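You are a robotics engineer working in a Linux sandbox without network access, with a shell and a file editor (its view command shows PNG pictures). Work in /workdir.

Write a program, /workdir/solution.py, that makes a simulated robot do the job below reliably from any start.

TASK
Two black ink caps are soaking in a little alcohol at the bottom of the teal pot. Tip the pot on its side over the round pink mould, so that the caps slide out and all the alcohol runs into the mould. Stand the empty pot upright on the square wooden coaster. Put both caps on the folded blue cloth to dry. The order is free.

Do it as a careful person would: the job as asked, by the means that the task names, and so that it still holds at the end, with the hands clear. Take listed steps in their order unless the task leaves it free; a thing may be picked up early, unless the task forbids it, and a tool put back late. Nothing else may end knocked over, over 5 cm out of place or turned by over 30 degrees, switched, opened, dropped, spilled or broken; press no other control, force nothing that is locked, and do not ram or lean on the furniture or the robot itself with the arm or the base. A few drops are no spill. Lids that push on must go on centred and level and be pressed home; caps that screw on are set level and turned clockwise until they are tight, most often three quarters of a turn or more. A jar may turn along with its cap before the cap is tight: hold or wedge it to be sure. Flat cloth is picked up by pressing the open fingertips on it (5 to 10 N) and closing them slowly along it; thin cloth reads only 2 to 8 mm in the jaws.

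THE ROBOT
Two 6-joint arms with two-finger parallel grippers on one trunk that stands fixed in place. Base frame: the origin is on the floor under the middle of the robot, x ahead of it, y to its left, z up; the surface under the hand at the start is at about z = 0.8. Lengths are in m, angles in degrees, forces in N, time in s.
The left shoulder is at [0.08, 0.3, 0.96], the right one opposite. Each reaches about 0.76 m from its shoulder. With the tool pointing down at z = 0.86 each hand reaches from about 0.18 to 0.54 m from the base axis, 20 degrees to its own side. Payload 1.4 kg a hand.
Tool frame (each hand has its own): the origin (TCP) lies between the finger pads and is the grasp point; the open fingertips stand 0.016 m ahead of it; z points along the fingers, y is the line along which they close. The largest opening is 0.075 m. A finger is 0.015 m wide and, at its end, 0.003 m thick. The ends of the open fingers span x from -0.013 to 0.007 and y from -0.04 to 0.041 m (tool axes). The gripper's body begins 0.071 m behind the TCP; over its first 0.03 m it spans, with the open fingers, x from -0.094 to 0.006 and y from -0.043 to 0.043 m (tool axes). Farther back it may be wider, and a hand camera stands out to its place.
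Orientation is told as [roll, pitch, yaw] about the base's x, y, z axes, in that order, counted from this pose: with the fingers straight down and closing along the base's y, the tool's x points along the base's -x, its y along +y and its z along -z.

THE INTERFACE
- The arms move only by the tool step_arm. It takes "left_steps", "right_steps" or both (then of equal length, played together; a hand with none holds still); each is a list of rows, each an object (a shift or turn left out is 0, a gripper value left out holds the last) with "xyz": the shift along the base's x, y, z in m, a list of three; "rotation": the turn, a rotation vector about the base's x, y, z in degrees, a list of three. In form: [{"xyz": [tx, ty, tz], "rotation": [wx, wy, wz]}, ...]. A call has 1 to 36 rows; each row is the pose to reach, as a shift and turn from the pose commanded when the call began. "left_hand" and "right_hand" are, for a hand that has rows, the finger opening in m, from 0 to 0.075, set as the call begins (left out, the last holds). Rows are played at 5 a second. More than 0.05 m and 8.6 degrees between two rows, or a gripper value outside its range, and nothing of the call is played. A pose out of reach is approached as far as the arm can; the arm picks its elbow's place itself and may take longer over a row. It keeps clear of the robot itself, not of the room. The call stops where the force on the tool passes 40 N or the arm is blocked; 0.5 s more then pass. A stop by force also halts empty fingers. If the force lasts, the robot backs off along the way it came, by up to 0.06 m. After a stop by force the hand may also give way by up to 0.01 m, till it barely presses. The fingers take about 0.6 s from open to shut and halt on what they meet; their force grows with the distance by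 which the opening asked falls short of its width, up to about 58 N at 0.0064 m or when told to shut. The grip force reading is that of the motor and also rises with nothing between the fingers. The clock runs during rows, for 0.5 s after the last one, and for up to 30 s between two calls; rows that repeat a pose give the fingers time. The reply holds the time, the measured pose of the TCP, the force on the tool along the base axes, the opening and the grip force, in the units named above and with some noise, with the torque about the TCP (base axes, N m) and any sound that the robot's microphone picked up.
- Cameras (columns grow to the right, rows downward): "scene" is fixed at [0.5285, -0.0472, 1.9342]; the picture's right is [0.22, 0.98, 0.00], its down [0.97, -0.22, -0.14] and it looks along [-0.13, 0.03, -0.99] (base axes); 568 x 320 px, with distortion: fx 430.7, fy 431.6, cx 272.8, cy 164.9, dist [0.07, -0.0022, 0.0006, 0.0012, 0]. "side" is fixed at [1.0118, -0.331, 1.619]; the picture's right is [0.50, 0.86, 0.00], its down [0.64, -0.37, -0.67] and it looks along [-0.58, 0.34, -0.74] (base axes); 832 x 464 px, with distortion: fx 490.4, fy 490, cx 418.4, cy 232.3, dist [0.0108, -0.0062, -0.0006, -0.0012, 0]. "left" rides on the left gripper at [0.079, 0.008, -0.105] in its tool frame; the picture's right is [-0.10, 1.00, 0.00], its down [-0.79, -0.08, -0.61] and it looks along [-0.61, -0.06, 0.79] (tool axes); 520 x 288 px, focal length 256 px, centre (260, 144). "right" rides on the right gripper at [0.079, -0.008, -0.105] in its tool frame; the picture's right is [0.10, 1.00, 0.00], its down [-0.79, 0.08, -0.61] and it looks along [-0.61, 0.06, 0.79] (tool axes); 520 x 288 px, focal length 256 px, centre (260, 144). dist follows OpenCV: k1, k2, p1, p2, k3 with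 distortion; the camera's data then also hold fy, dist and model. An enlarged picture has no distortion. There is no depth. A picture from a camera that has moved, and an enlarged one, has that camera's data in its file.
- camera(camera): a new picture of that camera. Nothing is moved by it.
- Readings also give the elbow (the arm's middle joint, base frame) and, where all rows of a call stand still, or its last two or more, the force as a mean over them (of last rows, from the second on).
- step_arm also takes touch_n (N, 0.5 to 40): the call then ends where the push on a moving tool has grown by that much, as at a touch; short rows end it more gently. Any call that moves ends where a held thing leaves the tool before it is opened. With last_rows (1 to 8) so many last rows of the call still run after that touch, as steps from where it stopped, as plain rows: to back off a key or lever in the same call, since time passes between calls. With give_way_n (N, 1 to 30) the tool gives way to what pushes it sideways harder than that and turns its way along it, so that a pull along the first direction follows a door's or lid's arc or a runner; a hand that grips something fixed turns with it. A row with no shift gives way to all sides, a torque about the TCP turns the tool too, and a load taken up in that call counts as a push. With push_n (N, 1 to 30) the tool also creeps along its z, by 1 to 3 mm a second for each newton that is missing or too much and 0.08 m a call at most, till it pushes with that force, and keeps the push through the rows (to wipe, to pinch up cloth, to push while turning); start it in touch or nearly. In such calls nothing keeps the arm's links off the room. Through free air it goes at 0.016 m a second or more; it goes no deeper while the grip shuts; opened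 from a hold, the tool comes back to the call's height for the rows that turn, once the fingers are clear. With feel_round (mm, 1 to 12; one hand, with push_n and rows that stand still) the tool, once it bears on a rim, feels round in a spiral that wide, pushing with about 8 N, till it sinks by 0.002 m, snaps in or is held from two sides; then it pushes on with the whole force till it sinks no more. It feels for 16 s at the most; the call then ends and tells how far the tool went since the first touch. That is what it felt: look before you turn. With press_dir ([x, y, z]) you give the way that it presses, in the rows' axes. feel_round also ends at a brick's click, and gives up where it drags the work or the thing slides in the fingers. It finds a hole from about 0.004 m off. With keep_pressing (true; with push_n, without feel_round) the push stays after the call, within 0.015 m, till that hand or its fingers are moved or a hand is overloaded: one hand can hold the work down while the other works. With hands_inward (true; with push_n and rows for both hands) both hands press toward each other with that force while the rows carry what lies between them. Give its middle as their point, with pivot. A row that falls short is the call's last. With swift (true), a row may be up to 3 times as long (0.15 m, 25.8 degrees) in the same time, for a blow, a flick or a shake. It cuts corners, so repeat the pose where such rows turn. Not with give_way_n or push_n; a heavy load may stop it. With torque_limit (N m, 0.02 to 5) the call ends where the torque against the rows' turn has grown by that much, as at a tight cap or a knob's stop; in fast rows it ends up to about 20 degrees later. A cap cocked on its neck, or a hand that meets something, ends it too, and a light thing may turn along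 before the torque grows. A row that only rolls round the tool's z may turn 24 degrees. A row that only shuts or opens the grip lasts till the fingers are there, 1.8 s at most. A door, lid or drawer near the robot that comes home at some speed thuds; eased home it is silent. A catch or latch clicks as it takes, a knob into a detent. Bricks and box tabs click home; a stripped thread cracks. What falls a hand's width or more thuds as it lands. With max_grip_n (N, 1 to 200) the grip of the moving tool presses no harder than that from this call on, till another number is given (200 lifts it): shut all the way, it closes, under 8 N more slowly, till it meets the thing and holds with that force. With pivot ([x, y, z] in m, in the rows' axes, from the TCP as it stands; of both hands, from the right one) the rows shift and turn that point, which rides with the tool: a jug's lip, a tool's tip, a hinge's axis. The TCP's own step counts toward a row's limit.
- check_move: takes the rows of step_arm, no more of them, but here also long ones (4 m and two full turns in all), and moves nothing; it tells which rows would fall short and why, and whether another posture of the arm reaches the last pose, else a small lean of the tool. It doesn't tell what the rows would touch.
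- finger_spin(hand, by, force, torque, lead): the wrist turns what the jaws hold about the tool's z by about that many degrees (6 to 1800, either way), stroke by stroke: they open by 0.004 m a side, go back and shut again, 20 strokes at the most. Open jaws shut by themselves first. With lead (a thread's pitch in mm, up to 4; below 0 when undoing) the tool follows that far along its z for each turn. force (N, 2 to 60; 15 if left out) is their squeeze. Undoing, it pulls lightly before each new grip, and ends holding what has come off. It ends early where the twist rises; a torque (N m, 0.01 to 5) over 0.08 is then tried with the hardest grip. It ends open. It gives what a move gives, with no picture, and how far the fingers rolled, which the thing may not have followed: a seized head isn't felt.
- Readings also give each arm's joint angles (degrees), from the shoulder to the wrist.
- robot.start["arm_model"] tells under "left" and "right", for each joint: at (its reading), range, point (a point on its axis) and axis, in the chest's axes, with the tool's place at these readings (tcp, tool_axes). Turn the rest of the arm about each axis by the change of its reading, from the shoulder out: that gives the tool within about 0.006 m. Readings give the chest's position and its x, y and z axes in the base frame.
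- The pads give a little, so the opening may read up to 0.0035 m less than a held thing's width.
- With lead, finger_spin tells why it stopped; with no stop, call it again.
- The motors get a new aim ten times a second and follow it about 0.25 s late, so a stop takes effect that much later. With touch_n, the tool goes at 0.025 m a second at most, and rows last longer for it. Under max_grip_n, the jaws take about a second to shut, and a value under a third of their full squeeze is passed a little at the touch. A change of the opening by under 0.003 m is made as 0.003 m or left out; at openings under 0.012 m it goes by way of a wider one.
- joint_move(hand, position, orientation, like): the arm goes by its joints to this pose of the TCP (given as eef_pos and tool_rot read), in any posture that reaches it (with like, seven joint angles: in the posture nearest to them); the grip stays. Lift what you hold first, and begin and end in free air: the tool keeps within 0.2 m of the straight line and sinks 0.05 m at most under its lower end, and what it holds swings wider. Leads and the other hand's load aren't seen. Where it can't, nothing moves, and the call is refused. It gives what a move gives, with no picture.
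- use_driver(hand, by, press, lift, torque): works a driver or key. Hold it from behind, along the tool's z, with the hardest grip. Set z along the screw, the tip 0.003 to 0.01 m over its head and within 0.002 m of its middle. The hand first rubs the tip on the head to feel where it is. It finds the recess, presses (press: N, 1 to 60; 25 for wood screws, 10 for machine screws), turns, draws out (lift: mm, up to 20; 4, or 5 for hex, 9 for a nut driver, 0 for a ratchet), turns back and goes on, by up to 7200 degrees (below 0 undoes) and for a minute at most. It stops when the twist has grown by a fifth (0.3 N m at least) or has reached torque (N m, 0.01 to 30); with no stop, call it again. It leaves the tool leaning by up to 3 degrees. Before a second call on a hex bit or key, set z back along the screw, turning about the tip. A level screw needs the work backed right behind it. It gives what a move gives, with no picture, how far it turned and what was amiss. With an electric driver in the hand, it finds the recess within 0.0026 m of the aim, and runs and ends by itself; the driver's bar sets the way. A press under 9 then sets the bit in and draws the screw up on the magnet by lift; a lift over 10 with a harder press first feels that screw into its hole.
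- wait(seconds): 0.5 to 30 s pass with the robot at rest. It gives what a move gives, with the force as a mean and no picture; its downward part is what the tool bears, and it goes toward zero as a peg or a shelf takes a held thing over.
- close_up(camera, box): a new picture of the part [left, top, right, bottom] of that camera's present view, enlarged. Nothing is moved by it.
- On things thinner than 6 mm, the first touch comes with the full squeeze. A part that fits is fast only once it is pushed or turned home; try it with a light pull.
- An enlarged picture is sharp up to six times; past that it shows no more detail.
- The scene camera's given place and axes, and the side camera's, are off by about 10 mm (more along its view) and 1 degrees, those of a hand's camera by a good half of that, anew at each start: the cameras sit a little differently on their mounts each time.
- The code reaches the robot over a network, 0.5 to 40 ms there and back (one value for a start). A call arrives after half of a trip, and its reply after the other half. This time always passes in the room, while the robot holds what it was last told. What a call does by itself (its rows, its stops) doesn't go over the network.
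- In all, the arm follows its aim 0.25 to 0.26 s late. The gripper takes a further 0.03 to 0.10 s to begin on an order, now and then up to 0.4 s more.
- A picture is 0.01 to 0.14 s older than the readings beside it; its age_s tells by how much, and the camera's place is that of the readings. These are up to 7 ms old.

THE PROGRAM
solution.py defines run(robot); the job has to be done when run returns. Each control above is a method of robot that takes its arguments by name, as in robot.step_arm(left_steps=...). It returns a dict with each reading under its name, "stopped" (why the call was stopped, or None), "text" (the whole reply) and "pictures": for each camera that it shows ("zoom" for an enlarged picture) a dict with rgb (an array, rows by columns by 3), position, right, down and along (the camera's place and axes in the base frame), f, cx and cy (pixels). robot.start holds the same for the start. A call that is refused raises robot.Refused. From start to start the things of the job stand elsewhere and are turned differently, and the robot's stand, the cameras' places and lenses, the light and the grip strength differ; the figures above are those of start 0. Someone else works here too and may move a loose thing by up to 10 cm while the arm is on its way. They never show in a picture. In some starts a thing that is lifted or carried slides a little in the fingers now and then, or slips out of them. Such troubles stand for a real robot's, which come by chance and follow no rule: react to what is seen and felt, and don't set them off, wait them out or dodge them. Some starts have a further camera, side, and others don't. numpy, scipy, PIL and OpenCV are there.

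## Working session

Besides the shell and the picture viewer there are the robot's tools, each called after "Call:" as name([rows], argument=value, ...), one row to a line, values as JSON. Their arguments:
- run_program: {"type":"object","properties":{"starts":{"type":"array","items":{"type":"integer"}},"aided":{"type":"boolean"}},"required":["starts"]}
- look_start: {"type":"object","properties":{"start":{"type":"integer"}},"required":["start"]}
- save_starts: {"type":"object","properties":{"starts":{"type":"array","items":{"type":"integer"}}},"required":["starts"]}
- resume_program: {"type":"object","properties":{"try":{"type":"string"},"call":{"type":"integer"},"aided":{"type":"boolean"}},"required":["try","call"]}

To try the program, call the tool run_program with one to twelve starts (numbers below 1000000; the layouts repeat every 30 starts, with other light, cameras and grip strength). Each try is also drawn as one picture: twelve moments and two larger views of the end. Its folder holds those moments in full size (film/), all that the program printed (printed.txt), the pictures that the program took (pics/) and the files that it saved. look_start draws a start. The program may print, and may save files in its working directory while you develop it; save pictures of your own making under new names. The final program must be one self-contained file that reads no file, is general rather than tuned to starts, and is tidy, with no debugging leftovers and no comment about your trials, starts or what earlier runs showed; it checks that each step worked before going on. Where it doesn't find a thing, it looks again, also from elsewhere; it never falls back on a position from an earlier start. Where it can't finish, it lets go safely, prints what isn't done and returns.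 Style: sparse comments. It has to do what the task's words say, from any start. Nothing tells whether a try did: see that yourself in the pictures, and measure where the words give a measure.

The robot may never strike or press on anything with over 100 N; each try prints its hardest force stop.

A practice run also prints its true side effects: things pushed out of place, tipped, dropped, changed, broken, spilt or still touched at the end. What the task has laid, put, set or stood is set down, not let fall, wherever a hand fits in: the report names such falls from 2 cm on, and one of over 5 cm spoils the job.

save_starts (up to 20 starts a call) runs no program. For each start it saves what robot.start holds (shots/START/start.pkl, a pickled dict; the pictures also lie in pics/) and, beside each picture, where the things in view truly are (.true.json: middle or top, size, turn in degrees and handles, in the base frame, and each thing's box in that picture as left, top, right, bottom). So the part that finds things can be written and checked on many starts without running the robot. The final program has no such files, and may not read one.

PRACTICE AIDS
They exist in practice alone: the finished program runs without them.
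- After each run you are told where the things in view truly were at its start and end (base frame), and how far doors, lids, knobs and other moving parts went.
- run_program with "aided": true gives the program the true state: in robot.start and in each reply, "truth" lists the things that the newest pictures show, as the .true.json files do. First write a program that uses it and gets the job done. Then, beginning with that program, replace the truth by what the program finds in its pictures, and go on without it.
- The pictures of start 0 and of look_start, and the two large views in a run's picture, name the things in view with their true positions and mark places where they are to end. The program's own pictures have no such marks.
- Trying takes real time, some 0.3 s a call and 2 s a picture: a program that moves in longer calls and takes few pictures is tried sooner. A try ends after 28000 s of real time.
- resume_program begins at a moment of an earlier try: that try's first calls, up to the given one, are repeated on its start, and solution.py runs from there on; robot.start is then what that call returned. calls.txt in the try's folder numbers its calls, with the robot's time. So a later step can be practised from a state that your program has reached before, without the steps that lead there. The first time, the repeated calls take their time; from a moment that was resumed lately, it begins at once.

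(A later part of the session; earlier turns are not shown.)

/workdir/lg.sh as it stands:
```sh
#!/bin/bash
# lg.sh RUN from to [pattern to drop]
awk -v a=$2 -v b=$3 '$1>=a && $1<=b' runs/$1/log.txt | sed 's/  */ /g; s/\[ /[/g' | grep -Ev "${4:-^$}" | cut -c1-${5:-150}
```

```bash
cd /workdir && cp final_v23.py solution.py; d=$(ls runs | tail -1); echo $d; ./lg.sh $d 30 130 'look s|tips|quality|mv r' 135 | head -48
```

```text
052_start199
30 look left cloth:0.40[-11. -1.9] mould:0.83[-5.5 1.2]
32 mv l 10 [280.6 450.3 982.3] err [0.6 0.3 2.3] 1.3 q [34 9 95 77 -1 4] w 74.8 F [2.7, 0.4, 1.3]
35 look right cloth:0.71[-10.5 -2.3] mould:0.88[-6.1 0.1]
38 look right mould:0.79[-5.4 1. ]
41 look right cloth:0.37[-9.4 0.6] mould:0.86[-4.4 2.3]
44 mv l 7 [374.7 342.7 972.1] err [0.3 0.9 2.7] 0.5 q [0 8 97 66 3 50] w 74.8 F [1.6, -0.1, 0.9]
46 look left mould:0.79[-3.8 1.9] cloth:0.46[-8.3 0.6]
47 mv l 12 [373.4 310.4 969.4] err [-2.1 -1.1 0. ] 1.2 q [9 10 96 67 -4 -40] w 74.8 F [-2.9, -0.5, -1.5]
49 look left cloth:0.46[-8.6 0.1]
49 caps cloth ['[409, 348, 830, 40, 105] true 105 d [-6.1 2.6 0.6]'] of [[0.445, 0.13, 0.819], [0.415, 0.345, 0.829]]
50 mv l 12 [483.7 142.6 921.3] err [2. 0.7 2.6] 1.0 q [-24 49 47 82 -2 55] w 74.8 F [-6.6, 3.4, -1.5]
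52 look left coaster:0.54[-2.7 -1.3] mould:0.85[-3. 1.7] pot:0.61[-1.1 0.4]
53 mv l 14 [469.9 106.9 919.9] err [-0.6 -1.8 1.2] 1.4 q [-21 48 51 80 1 -60] w 74.8 F [-7.4, 3.3, -1.6]
55 look left cloth:0.31[-6.6 0.1] mould:0.84[-2.1 1.3]
55 caps mould ['[442, 133, 816, 174, 69] true 71 d [-3.3 2.6 -3.4]'] of [[0.445, 0.13, 0.819], [0.415, 0.345, 0.829]]
55 == cap take 518.9
55 pick cost 20.6 room 3.4 open 0.047 [-13. 47. 76. 68. -13. -100.] zrow [0.17, 0.24, -0.96]
55 == cap rake 518.9
56 mv l 17 [462.2 149.2 883.8] err [2.4 0.6 -0.4] 1.7 q [-20 36 79 63 -16 84] w 74.8 F [0.5, 0.2, 1.6]
58 look left pot:0.45[-0.8 0.3] coaster:0.50[-2.1 -1.5] mould:0.64[-2.7 2. ]
58 hover [442, 132, 816, 174, 69] true 71 d [-2.7 1.8 -3. ]
59 mv l 6 [461.2 149.8 883.3] err [0.3 0.5 -0.6] 0.4 q [-20 36 79 63 -16 84] w 39.8 F [1.1, -1.6, 1.3]
60 mv l 1 [459.9 148.7 878. ] err [-0.8 0.7 -0.1] 0.1 q [-20 36 80 62 -16 84] w 39.8 F [0.6, 0.4, 2.1]
61 mv l 1 [458.8 147.7 871.3] err [-1.4 1.5 -1.6] 0.5 q [-20 36 80 62 -16 84] w 39.8 F [-1.9, 0.9, -0.2]
62 mv l 1 [461.3 144.3 867.3] err [1.6 -0.2 -0.3] 0.1 q [-21 37 80 60 -16 84] w 39.8 F [1.5, 0.4, 1.0]
63 mv l 1 [460.7 142.7 863.2] err [1.5 -0. 0.8] 0.4 q [-21 37 81 59 -17 83] w 39.8 F [0.8, 0.1, -0.1]
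64 mv l 1 [457.9 141.2 859.2] err [-0.8 0.3 1.9] 0.2 q [-21 37 82 59 -17 83] w 39.8 F [0.3, -0.4, 1.3]
65 mv l 1 [457.2 138.7 852.9] err [-0.9 -0.4 0.9] 0.1 q [-21 38 82 58 -17 83] w 39.8 F [-2.6, 1.2, 1.2]
66 mv l 1 [459.6 137.8 847.7] err [2. 0.5 0.9] 0.2 q [-21 39 82 57 -17 83] w 39.8 F [0.0, 0.6, 1.3]
67 mv l 1 [456.5 134.4 841.3] err [-0.6 -1.2 -0.3] 0.1 q [-22 39 83 56 -17 83] w 39.8 F [0.3, 1.4, 1.6]
68 mv l 1 [455.3 134.7 837.9] err [-1.3 0.8 1.5] 0.3 q [-22 39 83 56 -17 83] w 39.9 F [-1.5, 0.3, 2.0]
69 mv l 1 [453.9 135.1 836.7] err [-2.7 1.2 0.4] 0.6 q [-22 39 83 56 -17 83] w 39.9 F [-3.1, 1.7, 3.0]
70 mv l 1 [452.9 135.1 836.1] err [-3.7 1.2 -0.2] 1.0 q [-22 39 83 56 -17 83] w 39.9 F [-3.2, 3.9, 1.8]
71 mv l 1 [452.8 135.2 835.6] err [-3.8 1.3 -0.7] 1.2 q [-22 40 83 56 -17 83] w 39.9 F [-5.0, 1.9, 2.8]
72 mv l 1 [454. 134.7 835.7] err [-3. 0.6 0.6] 0.4 q [-22 40 82 57 -17 83] w 39.9 F [-6.8, 2.9, 3.3]
73 mv l 1 [456.8 133.9 836.2] err [-4.4 1. 1.7] 1.3 q [-22 41 80 59 -17 83] w 40.0 F [-7.6, 2.6, 3.8]
74 mv l 1 [458.5 134.4 836.3] err [-6.8 2.6 2.3] 1.4 q [-22 42 79 59 -17 83] w 40.1 F [-7.1, 3.1, 4.9]
75 mv l 1 [478.7 128.6 835.4] err [9.1 -2.1 1.9] 2.1 q [-21 43 78 56 -17 83] w 40.0 F [-5.7, 1.8, 5.3]
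76 mv l 1 [479. 128.9 834.2] err [5.2 -0.7 1.3] 1.1 q [-21 44 76 57 -17 83] w 40.0 F [-4.7, 2.7, 5.0]
77 mv l 1 [479.4 128.6 834. ] err [1.4 0.1 1.6] 0.6 q [-21 44 75 58 -17 83] w 40.0 F [-0.6, 1.3, 5.6]
78 mv l 1 [480.7 128. 835.8] err [1.3 -0.6 -10.2] 0.3 q [-22 44 75 58 -17 83] w 39.9 F [-6.1, 3.3, 2.1]
79 mv l 1 [485.3 126.1 840.7] err [6. -2.5 -5.2] 0.9 q [-22 45 73 59 -17 83] w 39.8 F [-5.2, 1.4, -0.1]
80 mv l 1 [483.5 128.9 847.8] err [-2.6 -1.6 -7.3] 1.0 q [-21 45 72 61 -17 84] w 39.8 F [-1.8, 0.5, -2.0]
81 mv l 1 [488.1 132.4 869.6] err [1.2 -2.3 0.2] 0.8 q [-20 44 68 65 -17 85] w 39.8 F [3.2, -1.7, -1.6]
82 mv l 1 [486.7 137.6 883.2] err [-0.9 -1.5 -0.5] 0.4 q [-20 42 68 67 -17 85] w 39.8 F [2.2, 0.1, -1.7]
83 mv l 6 [487.4 138.1 884.3] err [0.7 0.5 1.1] 0.2 q [-20 42 68 67 -17 85] w 74.8 F [5.0, -1.9, -0.1]
84 mv l 5 [484. 144.2 927.2] err [1.2 2.3 8.5] 1.1 q [-24 48 49 81 -1 56] w 74.8 F [-5.7, 3.0, -1.2]
86 look left coaster:0.58[-1.8 -1.9] pot:0.68[-0.7 -0.3] mould:0.88[-5. 3.6]
```

```bash
cd /workdir && ./lg.sh 052_start199 87 118 'look|tips|quality|mv ' 150; grep -hE "^[0-9]+ (caps mould|== cap rake)" runs/0[2-4]*/log.txt | grep -A1 -E "caps mould" | grep -c rake
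```

```text
89 caps mould ['[453, 126, 814, 148, 87] true 78 d [-2.9 2. -4.4]'] of [[0.456, 0.124, 0.818], [0.415, 0.345, 0.829]]
89 == cap take 592.7
89 pick cost 6.3 room 4.9 open 0.034 [-24. 37. 91. 35. 0. -2.] zrow [-0.29, 0.0, -0.96]
95 hover [453, 126, 814, 148, 87] true 78 d [-2.5 1.9 -4.1]
95 pick cost 5.8 room 5.2 open 0.034 [-24. 37. 90. 35. 0. -1.] zrow [-0.29, 0.0, -0.96]
106 grip True 21.5 9.9
106 == cap lay 622.8
7
```

```bash
cd /workdir && cmp solution.py final_v23.py && echo same && wc -l src/*.py && cat src/f_caps.py
```

```text
same
  183 src/a_head.py
  218 src/b_vision.py
   92 src/b_vision2.py
  195 src/c_world.py
  141 src/d_arm.py
  203 src/e_pot.py
  202 src/f_caps.py
  240 src/g_job.py
 1474 total


# ---------------------------------------------------------------- the caps

CAP_FORCE, HOVER, GIVE, WELL_ON_CLOTH, HARD_PICK = 12, 0.05, 0.017, 0.055, 9
PAD = np.array([-0.002, 0.0, TIP_AHEAD - 0.008])
# Place along the cap from its middle, width there, whether the jaws close along the axis, handicap.
CAP_HOLDS = [(-0.009, 2 * CAP_R, False, 0.0), (0.0095, 0.011, False, 1.0), (0.0, CAP_H, True, 4.0)]
CAP_WIDTHS = [(width - 0.0035, width + 0.003) for _, width, _, _ in CAP_HOLDS]
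PICKS = attitudes(np.arange(-180, 180, 7.5), np.arange(-10, 46, 9.0), np.arange(-21, 22, 7.0))
Pick = namedtuple("Pick", "cost room pose opening")


def finger_points(opening):
    """The lower parts of both fingers."""
    levels = ((0, -0.011, 0.003), (0.008, -0.0165, 0.0045), (0.015, -0.022, 0.006), (0.022, -0.028, 0.008))
    one = [(x, opening / 2 + out, TIP_AHEAD - up) for up, back, thick in levels
           for x in np.linspace(back, 0.007, 3) for out in (0, thick)]
    return np.vstack([one, np.multiply(one, [1, -1, 1])])


def distances_to_cap(points, cap):
    """From the points to the skirt, and to the nozzle."""
    pose = cap_pose(cap)
    along = (points - pose.p) @ pose.r[:, 2]
    radial = np.linalg.norm(points - pose.p - along[..., None] * pose.r[:, 2], axis=-1)
    skirt = np.hypot((radial - CAP_R).clip(0), (abs(along + (CAP_H - CAP_SKIRT) / 2) - CAP_SKIRT / 2).clip(0))
    return skirt, np.hypot((radial - NOZZLE_R).clip(0), (abs(along) - CAP_H / 2).clip(0))


class CapHand:
    """Finds the caps and moves them to the cloth with one arm."""

    def __init__(self, world, arm, watch):
        self.world, self.arm, self.watch = world, arm, watch
        self.tried, self.raked = [], False

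    def find(self, middle, radius, distance=0.24, on_cloth=False):
        """The caps that are or are not well on the cloth, around a place or a named thing, seen from two sides."""
        def wanted(points):
            return (np.linalg.norm(points[..., :2] - self.world.place("cloth"), axis=-1) < WELL_ON_CLOTH) == on_cloth

        def target():
            xy = self.world.place(middle) if isinstance(middle, str) else middle
            return on_table(xy, self.world.floor(np.asarray(xy)))

        views = []
        for _ in range(4):
            aimed = target()
            self.arm.travel(self.arm.facing(aimed, distance, (0, -45 if len(views) else 45)))
            view = self.world.look(self.arm.hand)[0]
            views = views + [view] if gap(aimed, target()) < 0.012 else []
            if len(views) == 2:
                return CapFinder(views, target(), radius).find(self.world.floor, wanted)
        raise Setback("things keep moving")

    def room(self, points, others, inside=False):
        """Clearance of finger points from other caps and from the mould's wall, whose far side counts as solid."""
        inset = self.world.inset("mould", points)
        radial = inset - (MOULD_R - MOULD_INNER) if inside else -inset
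        above = points[..., 2] - TABLE - MOULD_H
        rim = np.hypot(radial.clip(0), above.clip(0)) + np.minimum(np.maximum(radial, above), 0)
        return np.min([rim] + [d + 0.002 for other in others for d in distances_to_cap(points, other)], 0).min(-1)

    def awkwardness(self, poses):
        arm, world = self.arm, self.world
        return (arm.strain(poses) + arm.strain(shifted(poses, -HOVER * poses.r[..., 2]))
                + penalty(world.headroom(poses, HAND_BODY), 0.01, 0.003) + 10 * world.venture(poses, HAND_BODY))

    def best_pick(self, cap, others, turns=PICKS):
        world, pose = self.world, cap_pose(cap)
        axis, floor, inside = pose.r[:, 2], TABLE + world.floor(pose.p), world.inset("mould", pose.p) > 0
        picks = []
        for place, width, lengthwise, handicap in CAP_HOLDS:
            if lengthwise and abs(axis[2]) > 0.6:
                continue
            slant = np.degrees(np.arcsin(abs(turns[..., 1] @ unit(axis * [1, 1, not lengthwise])).clip(0, 1)))
            slant = 90 - slant if lengthwise else slant
            usable = slant <= max(26, slant.min())
            r, slant = turns[usable], slant[usable]
            opening = width + 0.013
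            wide, shut = finger_points(opening), finger_points(width)
            way = np.vstack([wide, shut, wide[wide[:, 2] == TIP_AHEAD] - UP * 0.008])
            for aside in np.linspace(-0.005, 0.005, 5):
                poses = Pose(pose.p + place * axis - r @ (PAD + [aside, 0, 0]), r)
                raised = np.maximum(floor + 0.003 - TABLE - lowest(poses, wide), 0)
                poses = shifted(poses, -(raised / -r[:, 2, 2])[:, None] * r[..., 2])
                room = self.room(apply(poses, way), others, inside)
                if width < CAP_R + NOZZLE_R:
                    room = np.minimum(room, distances_to_cap(apply(poses, shut), cap)[0].min(-1) + 0.002)
                cost = (handicap + np.square(slant / 10) + np.square(aside / 0.003) + np.square(raised / 0.0025)
                        + np.square(r[:, 2, 1] / 0.2) + np.square(r[:, 2, 0] / 0.5) + penalty(room, 0.005, 0.0012)
                        + self.awkwardness(poses))
                for earlier in self.tried:
                    if gap(earlier.p, pose.p) < 0.025:
                        cost += 12 * np.exp(4 * ((r * earlier.r).sum((1, 2)) - 3))
                i = cost.argmin()
                picks.append(Pick(cost[i], room[i], pick(poses, i), opening))
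        return min(picks, key=lambda p: p.cost)

    def hover_over(self, pose, cap, others):
        """Look at the caps from just over the grasp; gives them as they are seen from there."""
        arm = self.arm
        hover = shifted(pose, -HOVER * pose.r[:, 2])
        arm.travel(hover)
        arm.settle(hover, 0.003)
        view = self.world.look(arm.hand)[0]
        finder = CapFinder([view], cap[:3], 0.05)
        # One picture tells nothing along its line of sight, so the caps are only shifted across it.
        across = np.linalg.svd([cap[:3] - view.camera.p])[2][1:] @ np.eye(3, 5) * 0.002
        others = [finder.refine(other, [cap], across) for other in others]
        seen = finder.refine(cap, others, across)
        if finder.quality(seen, others) < 0.35 or np.linalg.norm(seen - cap) > 0.01:
            raise Setback("the cap is not where it was")
        return seen, others

    def take(self, caps, laid):
        """Pick up the cap that is easier to get at; gives it as it lay, or None if it had to be freed first."""
        arm = self.arm
        choices = [(cap, [other for other in caps + laid if 0 < gap(other, cap) < 0.08]) for cap in caps]
        chosen, (cap, others) = min(((self.best_pick(*c), c) for c in choices), key=lambda p: p[0].cost)
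        hard = chosen.room < 0.001 or (chosen.cost > HARD_PICK / (1 + len(self.tried)) and not self.raked)
        self.raked = hard and 0 < self.world.inset("mould", cap[:3]) < 0.035
        if self.raked:
            return self.rake(cap, others)
        cap, others = self.hover_over(chosen.pose, cap, others)
        chosen = self.best_pick(cap, others, about("z", np.arange(-6, 7, 3.0)) @ chosen.pose.r)
        self.tried.append(chosen.pose)
        self.descend(chosen.pose, chosen.opening)
        if not arm.grip(CAP_FORCE, CAP_WIDTHS):
            arm.fingers(chosen.opening)
            raise Setback("the fingers did not get a good hold of the cap")
        return cap

    def descend(self, pose, opening):
        arm = self.arm
        arm.fingers(opening)
        arm.creep(pose, step=0.006, within=0.0015, tries=3, give=GIVE)
        if not arm.near(pose, 0.009):
            raise Setback("something is in the hand's way")

    def rake(self, cap, others):
        """Draw a cap off the rim with one of the open fingers."""
        arm, opening = self.arm, 0.04

        def stroke(lying, turns):
            pose = cap_pose(lying)
            skirt = pose.p + CAP_HOLDS[0][0] * pose.r[:, 2]
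            inward = unit(np.r_[self.world.place("mould") - skirt[:2], 0])
            poses = Pose(skirt + 0.005 * inward - turns @ PAD, turns)
            lift = MOULD_H + 0.005 - lowest(poses, finger_points(opening))
            poses = shifted(poses, lift[:, None] * UP)
            cost = arm.strain(poses) + np.square(turns[:, 2, 1] / 0.12) - 20 * abs(turns[..., 1] @ inward)
            return pick(poses, cost.argmin()), inward

        pose, _ = stroke(cap, PICKS)
        pose, inward = stroke(self.hover_over(pose, cap, others)[0], pose.r[None])
        self.descend(pose, opening)
        arm.creep(shifted(pose, 0.022 * inward - 0.004 * UP), step=0.005, within=0.003)
        self.tried = []
        arm.withdraw()

    def lay(self, cap, laid):
        """Carry the held cap low over to the cloth and set it down there, away from one that lies there."""
        world, arm = self.world, self.arm
        start = arm.pose
        rise = CLOTH_H - max(lowest(cap_pose(cap), np.vstack(CAP_PARTS)), world.floor(cap[:3]))

        def goal():
            middle = world.place("cloth")
            x, y, yaws = grid(*[np.linspace(-0.033, 0.033, 7)] * 2, np.arange(-180, 180, 6.0))
            spots, r = middle + np.stack([x, y], 1), about("z", yaws)
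            poses = Pose(np.column_stack([spots, 0 * x + cap[2] + rise]) + r @ (start.p - cap[:3]), r @ start.r)
            wish = middle + unit(middle - cap[:2]) * (-0.026 if laid else 0.026)
            cost = np.square((spots - wish) / 0.02).sum(1) + self.awkwardness(poses)
            cost += np.square((arm.joints(poses) - arm.joints(start)) / 60).sum(1)
            cost += penalty(self.room(apply(poses, finger_points(0.045)), laid), 0.01, 0.003)
            way = np.linspace(spots, spots - 0.12 * unit(spots - cap[:2]), 9)
            for other in laid:
                cost += penalty(np.linalg.norm(way - other[:2], axis=-1).min(0), 0.045, 0.005)
            return pick(poses, cost.argmin())

        above = UP * 0.018
        arm.creep(shifted(start, UP * rise + above), step=0.012, within=0.004)
        for _ in range(3):
            aimed, pose = world.place("cloth"), goal()
            arm.glide(shifted(pose, above))
            self.watch("cloth")
            if gap(aimed, world.place("cloth")) < 0.015:
                break
        arm.creep(pose, step=0.006, tries=2, give=GIVE)
        self.tried = []
        self.let_go()

    def let_go(self):
        arm = self.arm
        if arm.holding:
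            height = lowest(arm.pose, FINGERTIPS) - self.world.floor(arm.pose.p)
            if height > 0.022:
                arm.creep(shifted(arm.pose, (0.018 - height) * UP))
            arm.fingers(min(arm.width + 0.014, OPEN))
        arm.withdraw()
```

```bash
cd /workdir && cat src/g_job.py && cat exp_caps.py
```

```text
# ---------------------------------------------------------------- the job

SEARCH_SPOTS = [(0.45, 0.05), (0.45, -0.25), (0.42, 0.3), (0.55, -0.1), (0.55, 0.18), (0.33, -0.1), (0.33, 0.18)]


class Job:
    def __init__(self, robot):
        self.world = World(robot)
        self.arms = {hand: Arm(self.world, hand) for hand in SIDES}
        self.pot_hands = {hand: PotHand(self.world, arm, self.watch) for hand, arm in self.arms.items()}
        self.cap_hand = CapHand(self.world, self.arms["left"], self.watch)
        self.active, self.holder = None, None
        self.pours, self.laid = 0, []
        self.emptied = self.stood = self.checked = False
        self.home, self.lost_at = None, []

    def use(self, hand, watching=None):
        """Give the table to one hand; the other one stands by."""
        other = "left" if hand == "right" else "right"
        if watching is not None or self.active == other:
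            self.arms[other].park(None if watching is None else on_table(self.world.place(watching)))
        self.active = hand
        return self.arms[hand]

    def overview(self, names=BODIES):
        return {name: fit for camera in self.world.fixed for name, fit in self.world.look(camera, names)[1].items()}

    def watch(self, name):
        hand = "left" if name == "cloth" or self.active == "right" else "right"
        return {**self.world.look(hand, [name])[1], **self.overview([name])}

    def locate(self, name):
        """Make sure of a thing's place, from the fixed cameras or else with the hands'."""
        world = self.world
        if name in self.overview():
            return
        spots = ([world.place(name)] if name in world.known else []) + SEARCH_SPOTS
        for spot in spots:
            arm = self.use("left" if spot[1] > 0.1 else "right")
            arm.travel(arm.facing(on_table(spot), 0.36))
            if name in world.look(arm.hand)[1]:
                return
            world.known.discard(name)
        raise Setback(f"the {name} is not to be seen")

    def prepare(self):
        """Find everything, and learn each arm's errors from views of the mould."""
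        world = self.world
        for arm in self.arms.values():
            arm.park()
        self.overview()
        for name in BODIES:
            if name not in world.known:
                self.locate(name)
        for hand in SIDES:
            arm = self.use(hand)
            for wrist in ((0, 0), (30, 60), (-30, -60)):
                arm.travel(arm.facing(on_table(world.place("mould")), wrist=wrist))
                self.overview()
                world.look(hand)
            world.sight_fingertips(hand)
        self.home = world.place("pot")

    def hold_pot(self, hand, watching):
        if self.holder not in (None, hand):
            self.put_pot_aside()
        self.use(hand, watching)
        if self.holder is None:
            self.locate("pot")
            self.use(hand)
            self.pot_hands[hand].take()
            self.holder, self.stood = hand, False
        return self.pot_hands[hand]

    def put_pot_aside(self):
        world, hand = self.world, self.pot_hands[self.holder]
        spots = self.home + np.column_stack(grid(*[np.linspace(-0.1, 0.1, 11)] * 2))
        free = -np.max([world.inset(name, spots) for name in ("mould", "coaster", "cloth")], 0)
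        spot = spots[(np.linalg.norm(spots - self.home, axis=1) / 0.05 + penalty(free, POT_R + 0.02, 0.005)).argmin()]
        hand.carry(hand.upright(spot, 0.0), self.pours > 0)
        hand.stand(spot, 0.0)
        self.holder = None

    def empty_pot(self):
        lifted, self.world.lifted = self.world.lifted, {"pot"}
        costs = {hand: self.pot_hands[hand].plan()[1] + (hand == "left") * 45 for hand in SIDES}
        self.world.lifted = lifted
        hand = self.hold_pot(min(costs, key=costs.get), "mould")
        if hand.pour(self.pours > 0 and not self.laid):
            self.pours, self.emptied = self.pours + 1, True
        elif hand.slid:
            self.put_pot_aside()

    def mould_looks_empty(self):
        """Whether the fixed cameras see the mould with nothing black in it."""
        world, shares = self.world, []
        disc = np.vstack([prism(radius, MOULD_H, MOULD_H, 24) for radius in np.linspace(0.005, 0.04, 8)])
        for camera in world.fixed:
            view, seen = world.look(camera, ["mould"])
            if seen:
                shares.append(np.mean(view.sample(view.black, view.project(on_table(world.place("mould")) + disc)) > 0))
        return bool(shares) and max(shares) < 0.03

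    def stand_pot(self):
        world = self.world
        if self.holder is None:
            self.locate("coaster")
        hand = self.hold_pot("right" if world.place("coaster")[1] < 0.05 else "left", "coaster")
        aimed = world.place("coaster")
        hand.carry(hand.upright(aimed, COASTER_H), True)
        if self.pours == 1 and not self.laid and self.mould_looks_empty():
            self.emptied = False
            raise Setback("the caps have not slid out")
        self.watch("coaster")
        if gap(aimed, world.place("coaster")) < 0.012:
            hand.stand(world.place("coaster"), COASTER_H)
            self.holder = None
            hand.arm.travel(hand.arm.facing(on_table(aimed, 0.03), 0.33))
            self.stood = "pot" in world.look(hand.arm.hand)[1] or "pot" in self.overview()
            self.stood = self.stood and self.pot_centred()

    def pot_centred(self):
        return gap(self.world.place("pot"), self.world.place("coaster")) < 0.014

    def stray_caps(self, spots):
        """Look around the spots for a cap that fell or rolled away."""
        def loose(*where):
            return [cap for cap in self.cap_hand.find(*where) if all(gap(cap, laid) > 0.012 for laid in self.laid)]

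        for spot in spots:
            for cap in loose(spot, 0.13, 0.33):
                caps = loose(cap[:2], 0.045)
                if caps:
                    return caps
        return []

    def count_laid(self):
        self.laid = self.cap_hand.find("cloth", CLOTH_SIDE / 2, 0.28, on_cloth=True)
        return len(self.laid)

    def move_cap(self):
        world, hand, caps = self.world, self.cap_hand, []
        self.use("left")
        if self.lost_at and world.inset("cloth", self.lost_at[0]) > -0.08:
            if self.count_laid() == 2:
                return
            caps = self.stray_caps(self.lost_at)
        caps = caps or hand.find("mould", MOULD_R)
        if not caps:
            if self.count_laid() == 2:
                return
            mould, cloth = world.place("mould"), world.place("cloth")
            around = [mould + 0.13 * np.array(way) for way in ((0, -1), (-1, 0), (1, 0))]
            caps = self.stray_caps(self.lost_at + [(mould + cloth) / 2, mould, cloth] + around)
        if caps:
            cap = hand.take(caps, self.laid)
            if cap is not None:
                hand.lay(cap, self.laid)
                self.lost_at = []
                self.count_laid()
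        elif self.pours < 3:
            self.emptied = False
        else:
            raise Setback("a cap is not to be found")

    def check_all(self):
        """With the hands clear, see that pot and cloth are still as they were left."""
        cloth = self.world.place("cloth")
        self.clear_hands()
        self.overview()
        self.stood = self.pot_centred()
        if gap(cloth, self.world.place("cloth")) > 0.02:
            self.use("left")
            self.count_laid()
        else:
            self.checked = self.stood

    def recover(self):
        """After a setback: keep hold of the pot, and get any other hand out of the way."""
        if self.active is None:
            return
        arm, hand = self.arms[self.active], self.pot_hands[self.active]
        self.world.call("wait", seconds=1)
        if self.holder and arm.holding:
            return hand.right(self.world.place("mould"))
        self.holder, self.lost_at = None, [arm.pose.p[:2]]
        low = lowest(arm.pose) < CRUISE / 2
        if not arm.holding:
            arm.held_width = None
        if "pot" in self.world.lifted or (low and arm.pose.r[2, 2] > -0.55):
            hand.let_go()
        elif low:
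            with suppress(Setback):
                self.cap_hand.let_go()
        arm.fingers(OPEN)
        arm.park()
        self.overview()

    def next_step(self):
        if self.home is None:
            return self.prepare
        if not self.emptied:
            return self.empty_pot
        if not self.stood:
            return self.stand_pot
        if len(self.laid) < 2:
            return self.move_cap
        return None if self.checked else self.check_all

    def clear_hands(self):
        if self.holder:
            self.put_pot_aside()
        for arm in self.arms.values():
            arm.park()
        self.active = None

    def undone(self):
        tasks = [("the pot is not emptied", self.pours > 0), ("the pot is not on the coaster", self.stood),
                 ("not both caps are on the cloth", len(self.laid) == 2)]
        return [text for text, done in tasks if not done]


def run(robot):
    job, setbacks, troubled = Job(robot), 0, False
    for _ in range(40):
        step = job.recover if troubled else job.next_step()
        if step is None or (setbacks > 9 and not troubled):
            break
        try:
            step()
            troubled = False
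        except (Setback, robot.Refused) as trouble:
            print(f"Setback: {trouble}.")
            setbacks, troubled = setbacks + 1, True
    if not job.checked:
        with suppress(Setback, robot.Refused):
            job.clear_hands()
    print("Not done: " + "; ".join(job.undone()) + "." if job.undone() else "Done.")

_prep = Job.prepare
def _prep2(j):
    _prep(j); j.emptied = j.stood = True; j.pours = 1
    j.use('left'); j.count_laid()
Job.prepare = _prep2
```

```bash
cd /workdir && ls runs | tail -20 && cat lg.sh && cat t36.py && cat src/d_arm.py
```

```text
050_start181
050_start182
050_start183
050_start184
050_start185
050_start186
050_start187
050_start188
050_start189
051_start190
051_start191
051_start192
051_start193
051_start194
051_start195
051_start196
051_start197
051_start198
051_start199
052_start199
#!/bin/bash
# lg.sh RUN from to [pattern to drop]
awk -v a=$2 -v b=$3 '$1>=a && $1<=b' runs/$1/log.txt | sed 's/  */ /g; s/\[ /[/g' | grep -Ev "${4:-^$}" | cut -c1-${5:-150}
import glob,json,sys,cv2,os,numpy as np
from core import *
def load(f):
    j=json.load(open(f[:-4]+'.json')); j['rgb']=cv2.imread(f)[...,::-1].copy()
    return View(j,Pose(np.array(j['position']),np.array([j['right'],j['down'],j['along']]).T))
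d=sys.argv[1]; out=[]
for f in sorted(glob.glob(d+'/pics/*_scene.png')):
    fit=find_body(load(f),'mould')
    out.append(os.path.basename(f)[:3]+':'+(','.join(str(int(v*1000)) for v in fit.pose.p[:2]) if fit else '-'))
print(' '.join(out)); print([os.path.basename(f)[:3] for f in sorted(glob.glob(d+'/pics/*_left.png'))][8:])


# ---------------------------------------------------------------- arm

CRUISE, CLEAR_OF_TRUNK = 0.11, 0.222


def attitudes(yaws, leans, sways):
    yaw, lean, sway = grid(yaws, leans, sways)
    return about("z", yaw) @ about("y", -lean) @ about("x", sway) @ DOWN


LOOKS = attitudes(np.arange(-180, 180, 10.0), np.arange(-30, 50, 8.0), np.arange(-56, 57, 8.0))


class Arm:
    """Moves one hand; all poses are true ones, as far as the world knows the arm's errors."""

    def __init__(self, world, hand):
        self.world, self.hand, self.side = world, hand, SIDES[hand]
        self.held_width = None

    @property
    def pose(self):
        return self.world.corrected(self.hand, read_pose(self.world.reading, self.hand))

    @property
    def width(self):
        return self.world.reading[self.hand + "_gripper_width"]

    @property
    def holding(self):
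        return self.held_width is not None and self.width > 0.4 * self.held_width

    def joints(self, pose):
        return joints_for(pose, self.side)

    def strain(self, pose):
        wrist = pose.p + pose.r @ WRIST
        return penalty(slack(self.joints(pose)), 10, 3) + penalty(wrist[..., 0], CLEAR_OF_TRUNK, 0.007)

    def follow(self, poses, step=0.035, angle=7.0, **options):
        """Play straight pieces through the poses. Shifts count from the read pose, which keeps the sag out."""
        origin = read_pose(self.world.reading, self.hand)
        path = [origin]
        for pose in poses:
            start, end = path[-1], self.world.corrected(self.hand, pose, -1)
            distance, rotation = apart(start, end)
            sweep = abs(self.joints(end) - self.joints(start))[:3].max()
            count = int(max(distance / step, rotation / angle, sweep / 8)) + 1
            path += [between(start, end, (i + 1) / count) for i in range(count)]
        path = path[1:] + path[-1:] * 2
        for i in range(0, len(path), 36):
            rows = [{"xyz": (pose.p - origin.p).tolist(), "rotation": turn_vector(pose.r @ origin.r.T).tolist()}
                    for pose in path[i:i + 36]]
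            reply = self.world.call("step_arm", **{self.hand + "_steps": rows}, **options)
            origin = path[i + len(rows) - 1]
            distance, rotation = apart(read_pose(reply, self.hand), origin)
            if self.held_width and not self.holding:
                self.held_width = None
                raise Setback(f"something slipped out of the {self.hand} hand")
            if reply["stopped"]:
                raise Setback(reply["stopped"])
            if "out of reach" in reply["text"] and (distance > 0.035 or rotation > 12):
                raise Setback(f"the {self.hand} arm fell short")

    def near(self, target, within):
        distance, rotation = apart(self.pose, target)
        return distance < within and rotation < 700 * within

    def settle(self, target, within=0.002, tries=4):
        """Correct what friction and load leave over."""
        for _ in range(tries):
            if not self.near(target, within):
                self.follow([target])

    def creep(self, target, step=0.01, within=0.002, tries=4, give=np.inf):
        """Go straight, correcting on the way; held up from below by more than give, ease off and stop."""
        start, behind = self.pose, np.zeros(3)
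        count = int(apart(start, target)[0] / step) + 1
        for i in range(1, count + tries + 1):
            aim = between(start, target, min(i / count, 1))
            if i > count and self.near(target, within):
                break
            self.follow([aim], step=0.005)
            behind += self.pose.p - aim.p
            if behind[2] > give:
                return self.follow([shifted(self.pose, 0.6 * behind)])

    def within_reach(self, pose):
        """The pose, leant forward as far as the arm needs."""
        across = np.cross(unit((pose.p - shoulder(self.side)) * [1, 1, 0]), UP)
        leans = np.arange(0, 41, 2.0)
        poses = Pose(np.tile(pose.p, (len(leans), 1)), turn(np.outer(leans, across)) @ pose.r)
        return pick(poses, (self.strain(poses) + leans / 5).argmin())

    def travel(self, target):
        """Go by the joints, over everything on the table."""
        start, end = self.joints(self.pose), self.joints(target)
        path = forward(np.linspace(start, end, int(abs(end - start).max() / 10) + 2), self.side)
        lift = np.maximum(CRUISE - lowest(path), 0)
        self.follow([self.within_reach(shifted(pick(path, i), UP * lift[i])) for i in range(len(lift))] + [target])

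    def glide(self, target):
        """Go level at the present height, the wrist turning the way that its joints allow."""
        start, end = self.pose, self.joints(target)
        for share in (0.25, 0.5, 0.75, 1.0):
            r = forward(self.joints(start) * (1 - share) + end * share, self.side).r
            self.follow([Pose(between(start, target, share).p, r)], step=0.02, angle=6)
        self.settle(target, 0.003)

    def withdraw(self):
        """Lift empty fingers a little, draw them back the way they point, then open them."""
        self.creep(shifted(self.pose, 0.012 * UP), step=0.016, within=0.01)
        self.creep(shifted(self.pose, -0.045 * self.pose.r[:, 2]), step=0.016, within=0.01)
        self.fingers(OPEN)

    def fingers(self, width, force=200):
        self.held_width = None
        self.follow([self.pose] * 6, max_grip_n=force, **{self.hand + "_hand": width})

    def grip(self, force, widths):
        """Shut the fingers; True if they come to rest within one of the ranges."""
        self.fingers(0.0, force)
        if any(least < self.width < most for least, most in widths):
            self.held_width = self.width
        return self.holding

    def facing(self, target, distance=0.29, wrist=(0, 0)):
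        """A pose from which the hand's camera looks down on the target, with the wrist joints near a wish."""
        poses = Pose(target - LOOKS @ (LENS + distance * GAZE), LOOKS)
        cost = self.strain(poses) + penalty(lowest(poses), CRUISE, 0.006) + 5 * (1 + LOOKS[:, 2] @ GAZE)
        return pick(poses, (cost + np.square((self.joints(poses)[:, 4:] - wrist) / 25).sum(1)).argmin())

    def park(self, watching=None):
        spot = np.array([0.28, 0.45 * self.side, 0.98])
        if watching is None:
            return self.travel(Pose(spot, about("z", 30 * self.side) @ DOWN))
        poses = Pose(np.tile(spot + [0, 0, 0.04], (len(LOOKS), 1)), LOOKS)
        aim = (unit(watching - poses.p - LOOKS @ LENS) * (LOOKS @ GAZE)).sum(1)
        return self.travel(pick(poses, (self.strain(poses) - 60 * aim).argmin()))
```

```bash
cd /workdir && cat src/a_head.py && cat dev_tail.py
```

```text
"""Tip the teal pot out over the pink mould, stand it on the coaster, lay the caps on the cloth.

Lengths are in m and angles in degrees unless a comment says otherwise.
"""
from collections import namedtuple
from contextlib import suppress

import cv2
import numpy as np
from scipy.ndimage import map_coordinates
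from scipy.spatial.transform import Rotation

TABLE = 0.8
UP = np.array([0.0, 0.0, 1.0])
WORK_AREA = np.array([[0.2, -0.5], [0.64, 0.52]])

POT_R, POT_H = 0.034, 0.075
MOULD_R, MOULD_INNER, MOULD_H, MOULD_FLOOR = 0.0522, 0.0485, 0.014, 0.004
COASTER_SIDE, COASTER_H = 0.1, 0.012
CLOTH_SIDE, CLOTH_H = 0.163, 0.02
CAP_R, CAP_SKIRT, NOZZLE_R, CAP_TIP_R, CAP_H = 0.0107, 0.014, 0.006, 0.0045, 0.034

Pose = namedtuple("Pose", "p r")
Body = namedtuple("Body", "colour radius height points")


class Setback(Exception):
    """A step went wrong and may be tried again."""


# ---------------------------------------------------------------- geometry

def unit(v):
    return v / np.maximum(np.linalg.norm(v, axis=-1, keepdims=True), 1e-12)


def turn(vector):
    v = np.asarray(vector, float)
    return Rotation.from_rotvec(v.reshape(-1, 3), degrees=True).as_matrix().reshape(v.shape + (3,))


def turn_vector(matrix):
    return Rotation.from_matrix(matrix).as_rotvec(degrees=True)


def about(axis, angle):
    return turn(np.asarray(angle, float)[..., None] * np.eye(3)["xyz".index(axis)])


def leant(axis):
    """The least turn that takes the vertical to a nearby axis."""
    return turn(np.degrees(np.cross(UP, unit(axis))))


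def apply(pose, points):
    return pose.p[..., None, :] + points @ np.swapaxes(pose.r, -1, -2)


def compose(a, b):
    return Pose(a.p + (a.r @ b.p[..., None])[..., 0], a.r @ b.r)


def inverse(a):
    return Pose(-a.r.T @ a.p, a.r.T)


def shifted(pose, by):
    return Pose(pose.p + by, pose.r)


def on_table(xy, height=0.0):
    return np.array([xy[0], xy[1], TABLE + height])


def gap(a, b):
    return float(np.hypot(a[0] - b[0], a[1] - b[1]))


def between(a, b, share):
    return Pose(a.p + share * (b.p - a.p), turn(share * turn_vector(b.r @ a.r.T)) @ a.r)


def apart(a, b):
    return float(np.linalg.norm(a.p - b.p)), float(np.linalg.norm(turn_vector(a.r @ b.r.T)))


def pick(poses, i):
    return Pose(poses.p[i], poses.r[i])


def penalty(value, wanted, softness):
    return np.exp(np.clip((wanted - value) / softness, -30, 30))


def grid(*axes):
    return [g.ravel() for g in np.meshgrid(*axes, indexing="ij")]


def prism(radius, low, high, sides=48):
    a = (np.arange(sides) + 0.5) * 2 * np.pi / sides
    return np.array([[radius * np.cos(t), radius * np.sin(t), z] for z in (low, high) for t in a])


BODIES = {
    "mould": Body("pink", MOULD_R, MOULD_H, prism(MOULD_R, 0, MOULD_H)),
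    "pot": Body("teal", POT_R, POT_H, prism(POT_R, 0, POT_H)),
    "coaster": Body("wood", COASTER_SIDE / 2, COASTER_H,
                    prism(COASTER_SIDE / np.sqrt(2), 0, COASTER_H, 4)),
    "cloth": Body("blue", CLOTH_SIDE / 2, CLOTH_H, prism(CLOTH_SIDE / np.sqrt(2), 0, CLOTH_H, 4)),
}
SQUARE = ("coaster", "cloth")


# ---------------------------------------------------------------- arm model

DOWN = np.diag([-1.0, 1.0, -1.0])
UPPER_ARM, FOREARM, ELBOW_BEND, WRIST_LINK = 0.264, 0.2522, 13.8, 0.074
WRIST = np.array([-0.044, 0.0, -0.1663])
JOINT_LOW = np.array([-148, -88, 22, -88, -88, -118.0])
JOINT_HIGH = np.array([148, 118, 175, 88, 88, 118.0])
OPEN, TIP_AHEAD = 0.075, 0.016
LENS = np.array([0.079, 0.0, -0.105])
GAZE = np.array([-0.397, 0.0, 0.918])
FINGERTIPS = np.array([[0.006, -0.0396, TIP_AHEAD], [0.006, 0.0396, TIP_AHEAD]])
SIDES = {"left": 1, "right": -1}


def shoulder(side):
    return np.array([0.06, 0.3 * side, 0.96])


def forward(joints, side):
    q = np.radians(joints)
    upper, pitch = q[..., 1], q[..., 1:4].sum(-1)
    fore = upper + q[..., 2] - np.radians(ELBOW_BEND)
    r = (about("z", joints[..., 0]) @ about("y", np.degrees(pitch))
         @ about("x", -joints[..., 4]) @ about("z", joints[..., 5]))
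    out = 0.02 + UPPER_ARM * np.sin(upper) + FOREARM * np.sin(fore) + WRIST_LINK * np.sin(pitch)
    rise = UPPER_ARM * np.cos(upper) + FOREARM * np.cos(fore) + WRIST_LINK * np.cos(pitch)
    wrist = np.stack([out * np.cos(q[..., 0]), out * np.sin(q[..., 0]), rise], -1)
    return Pose(shoulder(side) + wrist - r @ WRIST, r)


def joints_for(pose, side):
    """Elbow-up solution; out of reach shows as an elbow angle under its range."""
    w = pose.p + pose.r @ WRIST - shoulder(side)
    pan = np.arctan2(w[..., 1], w[..., 0])
    radial = np.stack([np.cos(pan), np.sin(pan), 0 * pan], -1)
    x, z = pose.r[..., 0], pose.r[..., 2]
    swing = np.arcsin(np.clip((z * np.cross(UP, radial)).sum(-1), -1, 1))
    pitch = np.arctan2((z * radial).sum(-1), z[..., 2]) % (2 * np.pi)
    out = np.hypot(w[..., 0], w[..., 1]) - 0.02 - WRIST_LINK * np.sin(pitch)
    rise = w[..., 2] - WRIST_LINK * np.cos(pitch)
    c = (out ** 2 + rise ** 2 - UPPER_ARM ** 2 - FOREARM ** 2) / (2 * UPPER_ARM * FOREARM)
    bend = np.arccos(np.clip(c, -1, 1))
    upper = np.arctan2(out, rise) - np.arctan2(FOREARM * np.sin(bend), UPPER_ARM + FOREARM * np.cos(bend))
    elbow = bend + np.radians(ELBOW_BEND) - 5 * np.maximum(c - 1, 0)
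    x0 = radial * np.cos(pitch)[..., None] - UP * np.sin(pitch)[..., None]
    roll = np.arctan2((x * np.cross(z, x0)).sum(-1), (x * x0).sum(-1))
    return np.degrees(np.stack([pan, upper, elbow, pitch - upper - elbow, swing, roll], -1))


def slack(joints):
    return np.minimum(joints - JOINT_LOW, JOINT_HIGH - joints).min(-1)


def hand_outline(width=OPEN):
    """Outermost points of fingers, body, wrist and camera in the tool frame."""
    half = width / 2
    one_side = [(0.007, half + 0.003, TIP_AHEAD), (-0.009, half + 0.003, TIP_AHEAD),
                (-0.05, half + 0.015, -0.035), (0.007, half + 0.022, -0.06),
                (-0.095, half + 0.022, -0.05), (-0.095, 0.043, -0.1), (0.006, 0.043, -0.1),
                (0.096, 0.018, -0.107), (0.079, 0.018, -0.123), (0.079, 0.018, -0.09)]
    points = np.array(one_side)
    return np.vstack([points, points * [1, -1, 1], prism(0.05, -0.21, -0.15, 8) + WRIST * [1, 0, 0]])


HAND = hand_outline()
HAND_BODY = HAND[HAND[:, 2] < -0.03]


def lowest(pose, points=HAND):
    return pose.p[..., 2] + (pose.r[..., 2, :] @ points.T).min(-1) - TABLE


import pickle as _pk, traceback as _tb, time as _time
np.set_printoptions(precision=1, suppress=True, linewidth=220)
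_LOG = open('log.txt', 'w', buffering=1)
_N = {'mould': 'coaster mould', 'pot': 'tool pot', 'coaster': 'wooden coaster', 'cloth': 'folded cleaning cloth'}
_REC, _T = [], {}
def _p(*a): print(len(_REC), *a, file=_LOG)
class _R:
    def __init__(s, r): s.r = r; s.start = r.start; s.Refused = r.Refused
    def __getattr__(s, n):
        def f(**k):
            o = getattr(s.r, n)(**k); _REC.append((n, k, o))
            if n == 'camera':
                _T['caps'] = [t for t in o.get('truth') or [] if t['name'] == 'ink bottle cap' and t['centre'][2] < 0.865]
            for t in o.get('truth') or []: _T[t['name']] = t
            for l in o.get('text', '').split('\n'):
                if 'sound' in l or 'hear' in l: _p('   SOUND', l[:150])
            if o.get('stopped'): _p('   STOPPED', o['stopped'])
            return o
        return f
def _wrap(cls, name, after=None, before=None):
    if not hasattr(cls, name): return
    f = getattr(cls, name)
    def g(s, *a, **k):
        if before: before(s, *a, **k)
        r = f(s, *a, **k)
        if after: after(s, r, *a, **k)
        return r
    setattr(cls, name, g)
def _look(w, r, cam, *a, **k):
    _p('look', cam, ' '.join(f"{n}:{f.cover:.2f}{(w.place(n) - _T[_N[n]]['centre'][:2]) * 1000 if _N[n] in _T else w.place(n) * 1000}" for n, f in r[1].items()))
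    _REC[-1][2]['_cam'] = tuple(r[0].camera); _REC[-1][2]['_args'] = (tuple(a[0]) if a else tuple(BODIES), set(w.lifted))
_wrap(World, 'look', _look)
def _learn(w, n, fit, sg, moved):
    i = w._innovation(*sg); u = w._surprise(*i)
    if n in w.known and (moved or u > SURPRISE): _p('   surprise', n, round(u), moved, round(fit.cover, 2), i[0])
_wrap(World, '_learn', before=_learn)
_wrap(World, 'sight_fingertips', lambda w, r, h: _p('tips', h, w.state[w.slot[h]], np.sqrt(np.diag(w.cov))[w.slot[h]]))
def _follow(a, r, poses, *x, **k):
    o = a.world.reading
    _p('   mv', a.hand[0], len(poses), a.pose.p * 1000, 'err', (a.pose.p - poses[-1].p) * 1000, round(apart(a.pose, poses[-1])[1], 1), 'q', a.joints(a.pose).round().astype(int), 'w', round(a.width * 1000, 1), 'F', o[a.hand + '_wrist_force'])
_wrap(Arm, 'follow', _follow)
def _hold(h, r):
    p = h.pot; t = _T.get('tool pot'); c = p.p + p.r[:, 2] * POT_H / 2
    _p('hold', r, 'p', h.hold.p * 1000, 'r', turn_vector(h.hold.r @ (about('y', -GRIP_LEAN) @ DOWN).T), 'tilt', round(np.degrees(np.arccos(p.r[2, 2])), 1), t and (t['tilt'], (c - t['centre']) * 1000, t['foot_top_z']))
_wrap(PotHand, 'check_hold', _hold)
def _sight(h, r):
    t = _T.get('tool pot'); c = middle_of('pot', r)
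    _p('sight', c * 1000, 'lean', np.degrees(r.r[:2, 2]), 'low', round(lowest(r, BODIES['pot'].points) * 1000, 1), t and (t['tilt'], (c - t['centre']) * 1000))
_wrap(PotHand, 'sight', _sight)
_wrap(PotHand, 'plan', lambda h, r: _p('plan', r[0][::3].tolist(), round(r[1], 1)))
for _n in ('take', 'pour', 'carry', 'stand', 'let_go', 'right'):
    _wrap(PotHand, _n, before=lambda h, *a, _n=_n, **k: _p('==', _n, h.world.reading['time_s']))
def _capstr(c):
    t = min(_T.get('caps') or [None], key=lambda t: gap(t['centre'], c) if t else 0)
    return f"{np.r_[c[:3] * 1000, c[3:]].round().astype(int).tolist()}" + (f" true {t['tilt']} d {(c[:3] - t['centre']) * 1000}" if t else '')
_wrap(CapHand, 'find', lambda h, r, *a, **k: _p('caps', a[0], [_capstr(c) for c in r], 'of', [t['centre'] for t in _T.get('caps', [])]))
_wrap(CapHand, 'hover_over', lambda h, r, *a: _p('hover', _capstr(r[0])))
_wrap(CapHand, 'best_pick', lambda h, r, *a: _p('pick cost', round(r.cost, 1), 'room', round(r.room * 1000, 1), 'open', round(r.opening, 3), h.arm.joints(r.pose).round(), 'zrow', r.pose.r[2].round(2).tolist()))
_wrap(CapFinder, 'quality', lambda h, r, c, *a: _p('  quality', round(float(r), 2), _capstr(c)))
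_wrap(Arm, 'grip', lambda a, r, *x: _p('grip', r, round(a.width * 1000, 1), a.world.reading[a.hand + '_gripper_force']))
for _n in ('take', 'rake', 'lay'):
    _wrap(CapHand, _n, before=lambda h, *a, _n=_n, **k: _p('== cap', _n, h.world.reading['time_s']))
_wrap(Job, 'recover', before=lambda j: _p('== recover'))
_print = print
def print(*a, **k):
    _print(*a, **k)
    if not k: _print(len(_REC), 'PRINT', *a, file=_LOG)
_run = run
def run(robot):
    t0 = _time.process_time()
    try:
        _run(_R(robot))
    except Exception:
        _p(_tb.format_exc()); print(_tb.format_exc()[-300:])
    _p('cpu', _time.process_time() - t0)
    _pk.dump((robot.start, _REC), open('rec.pkl', 'wb'))
```

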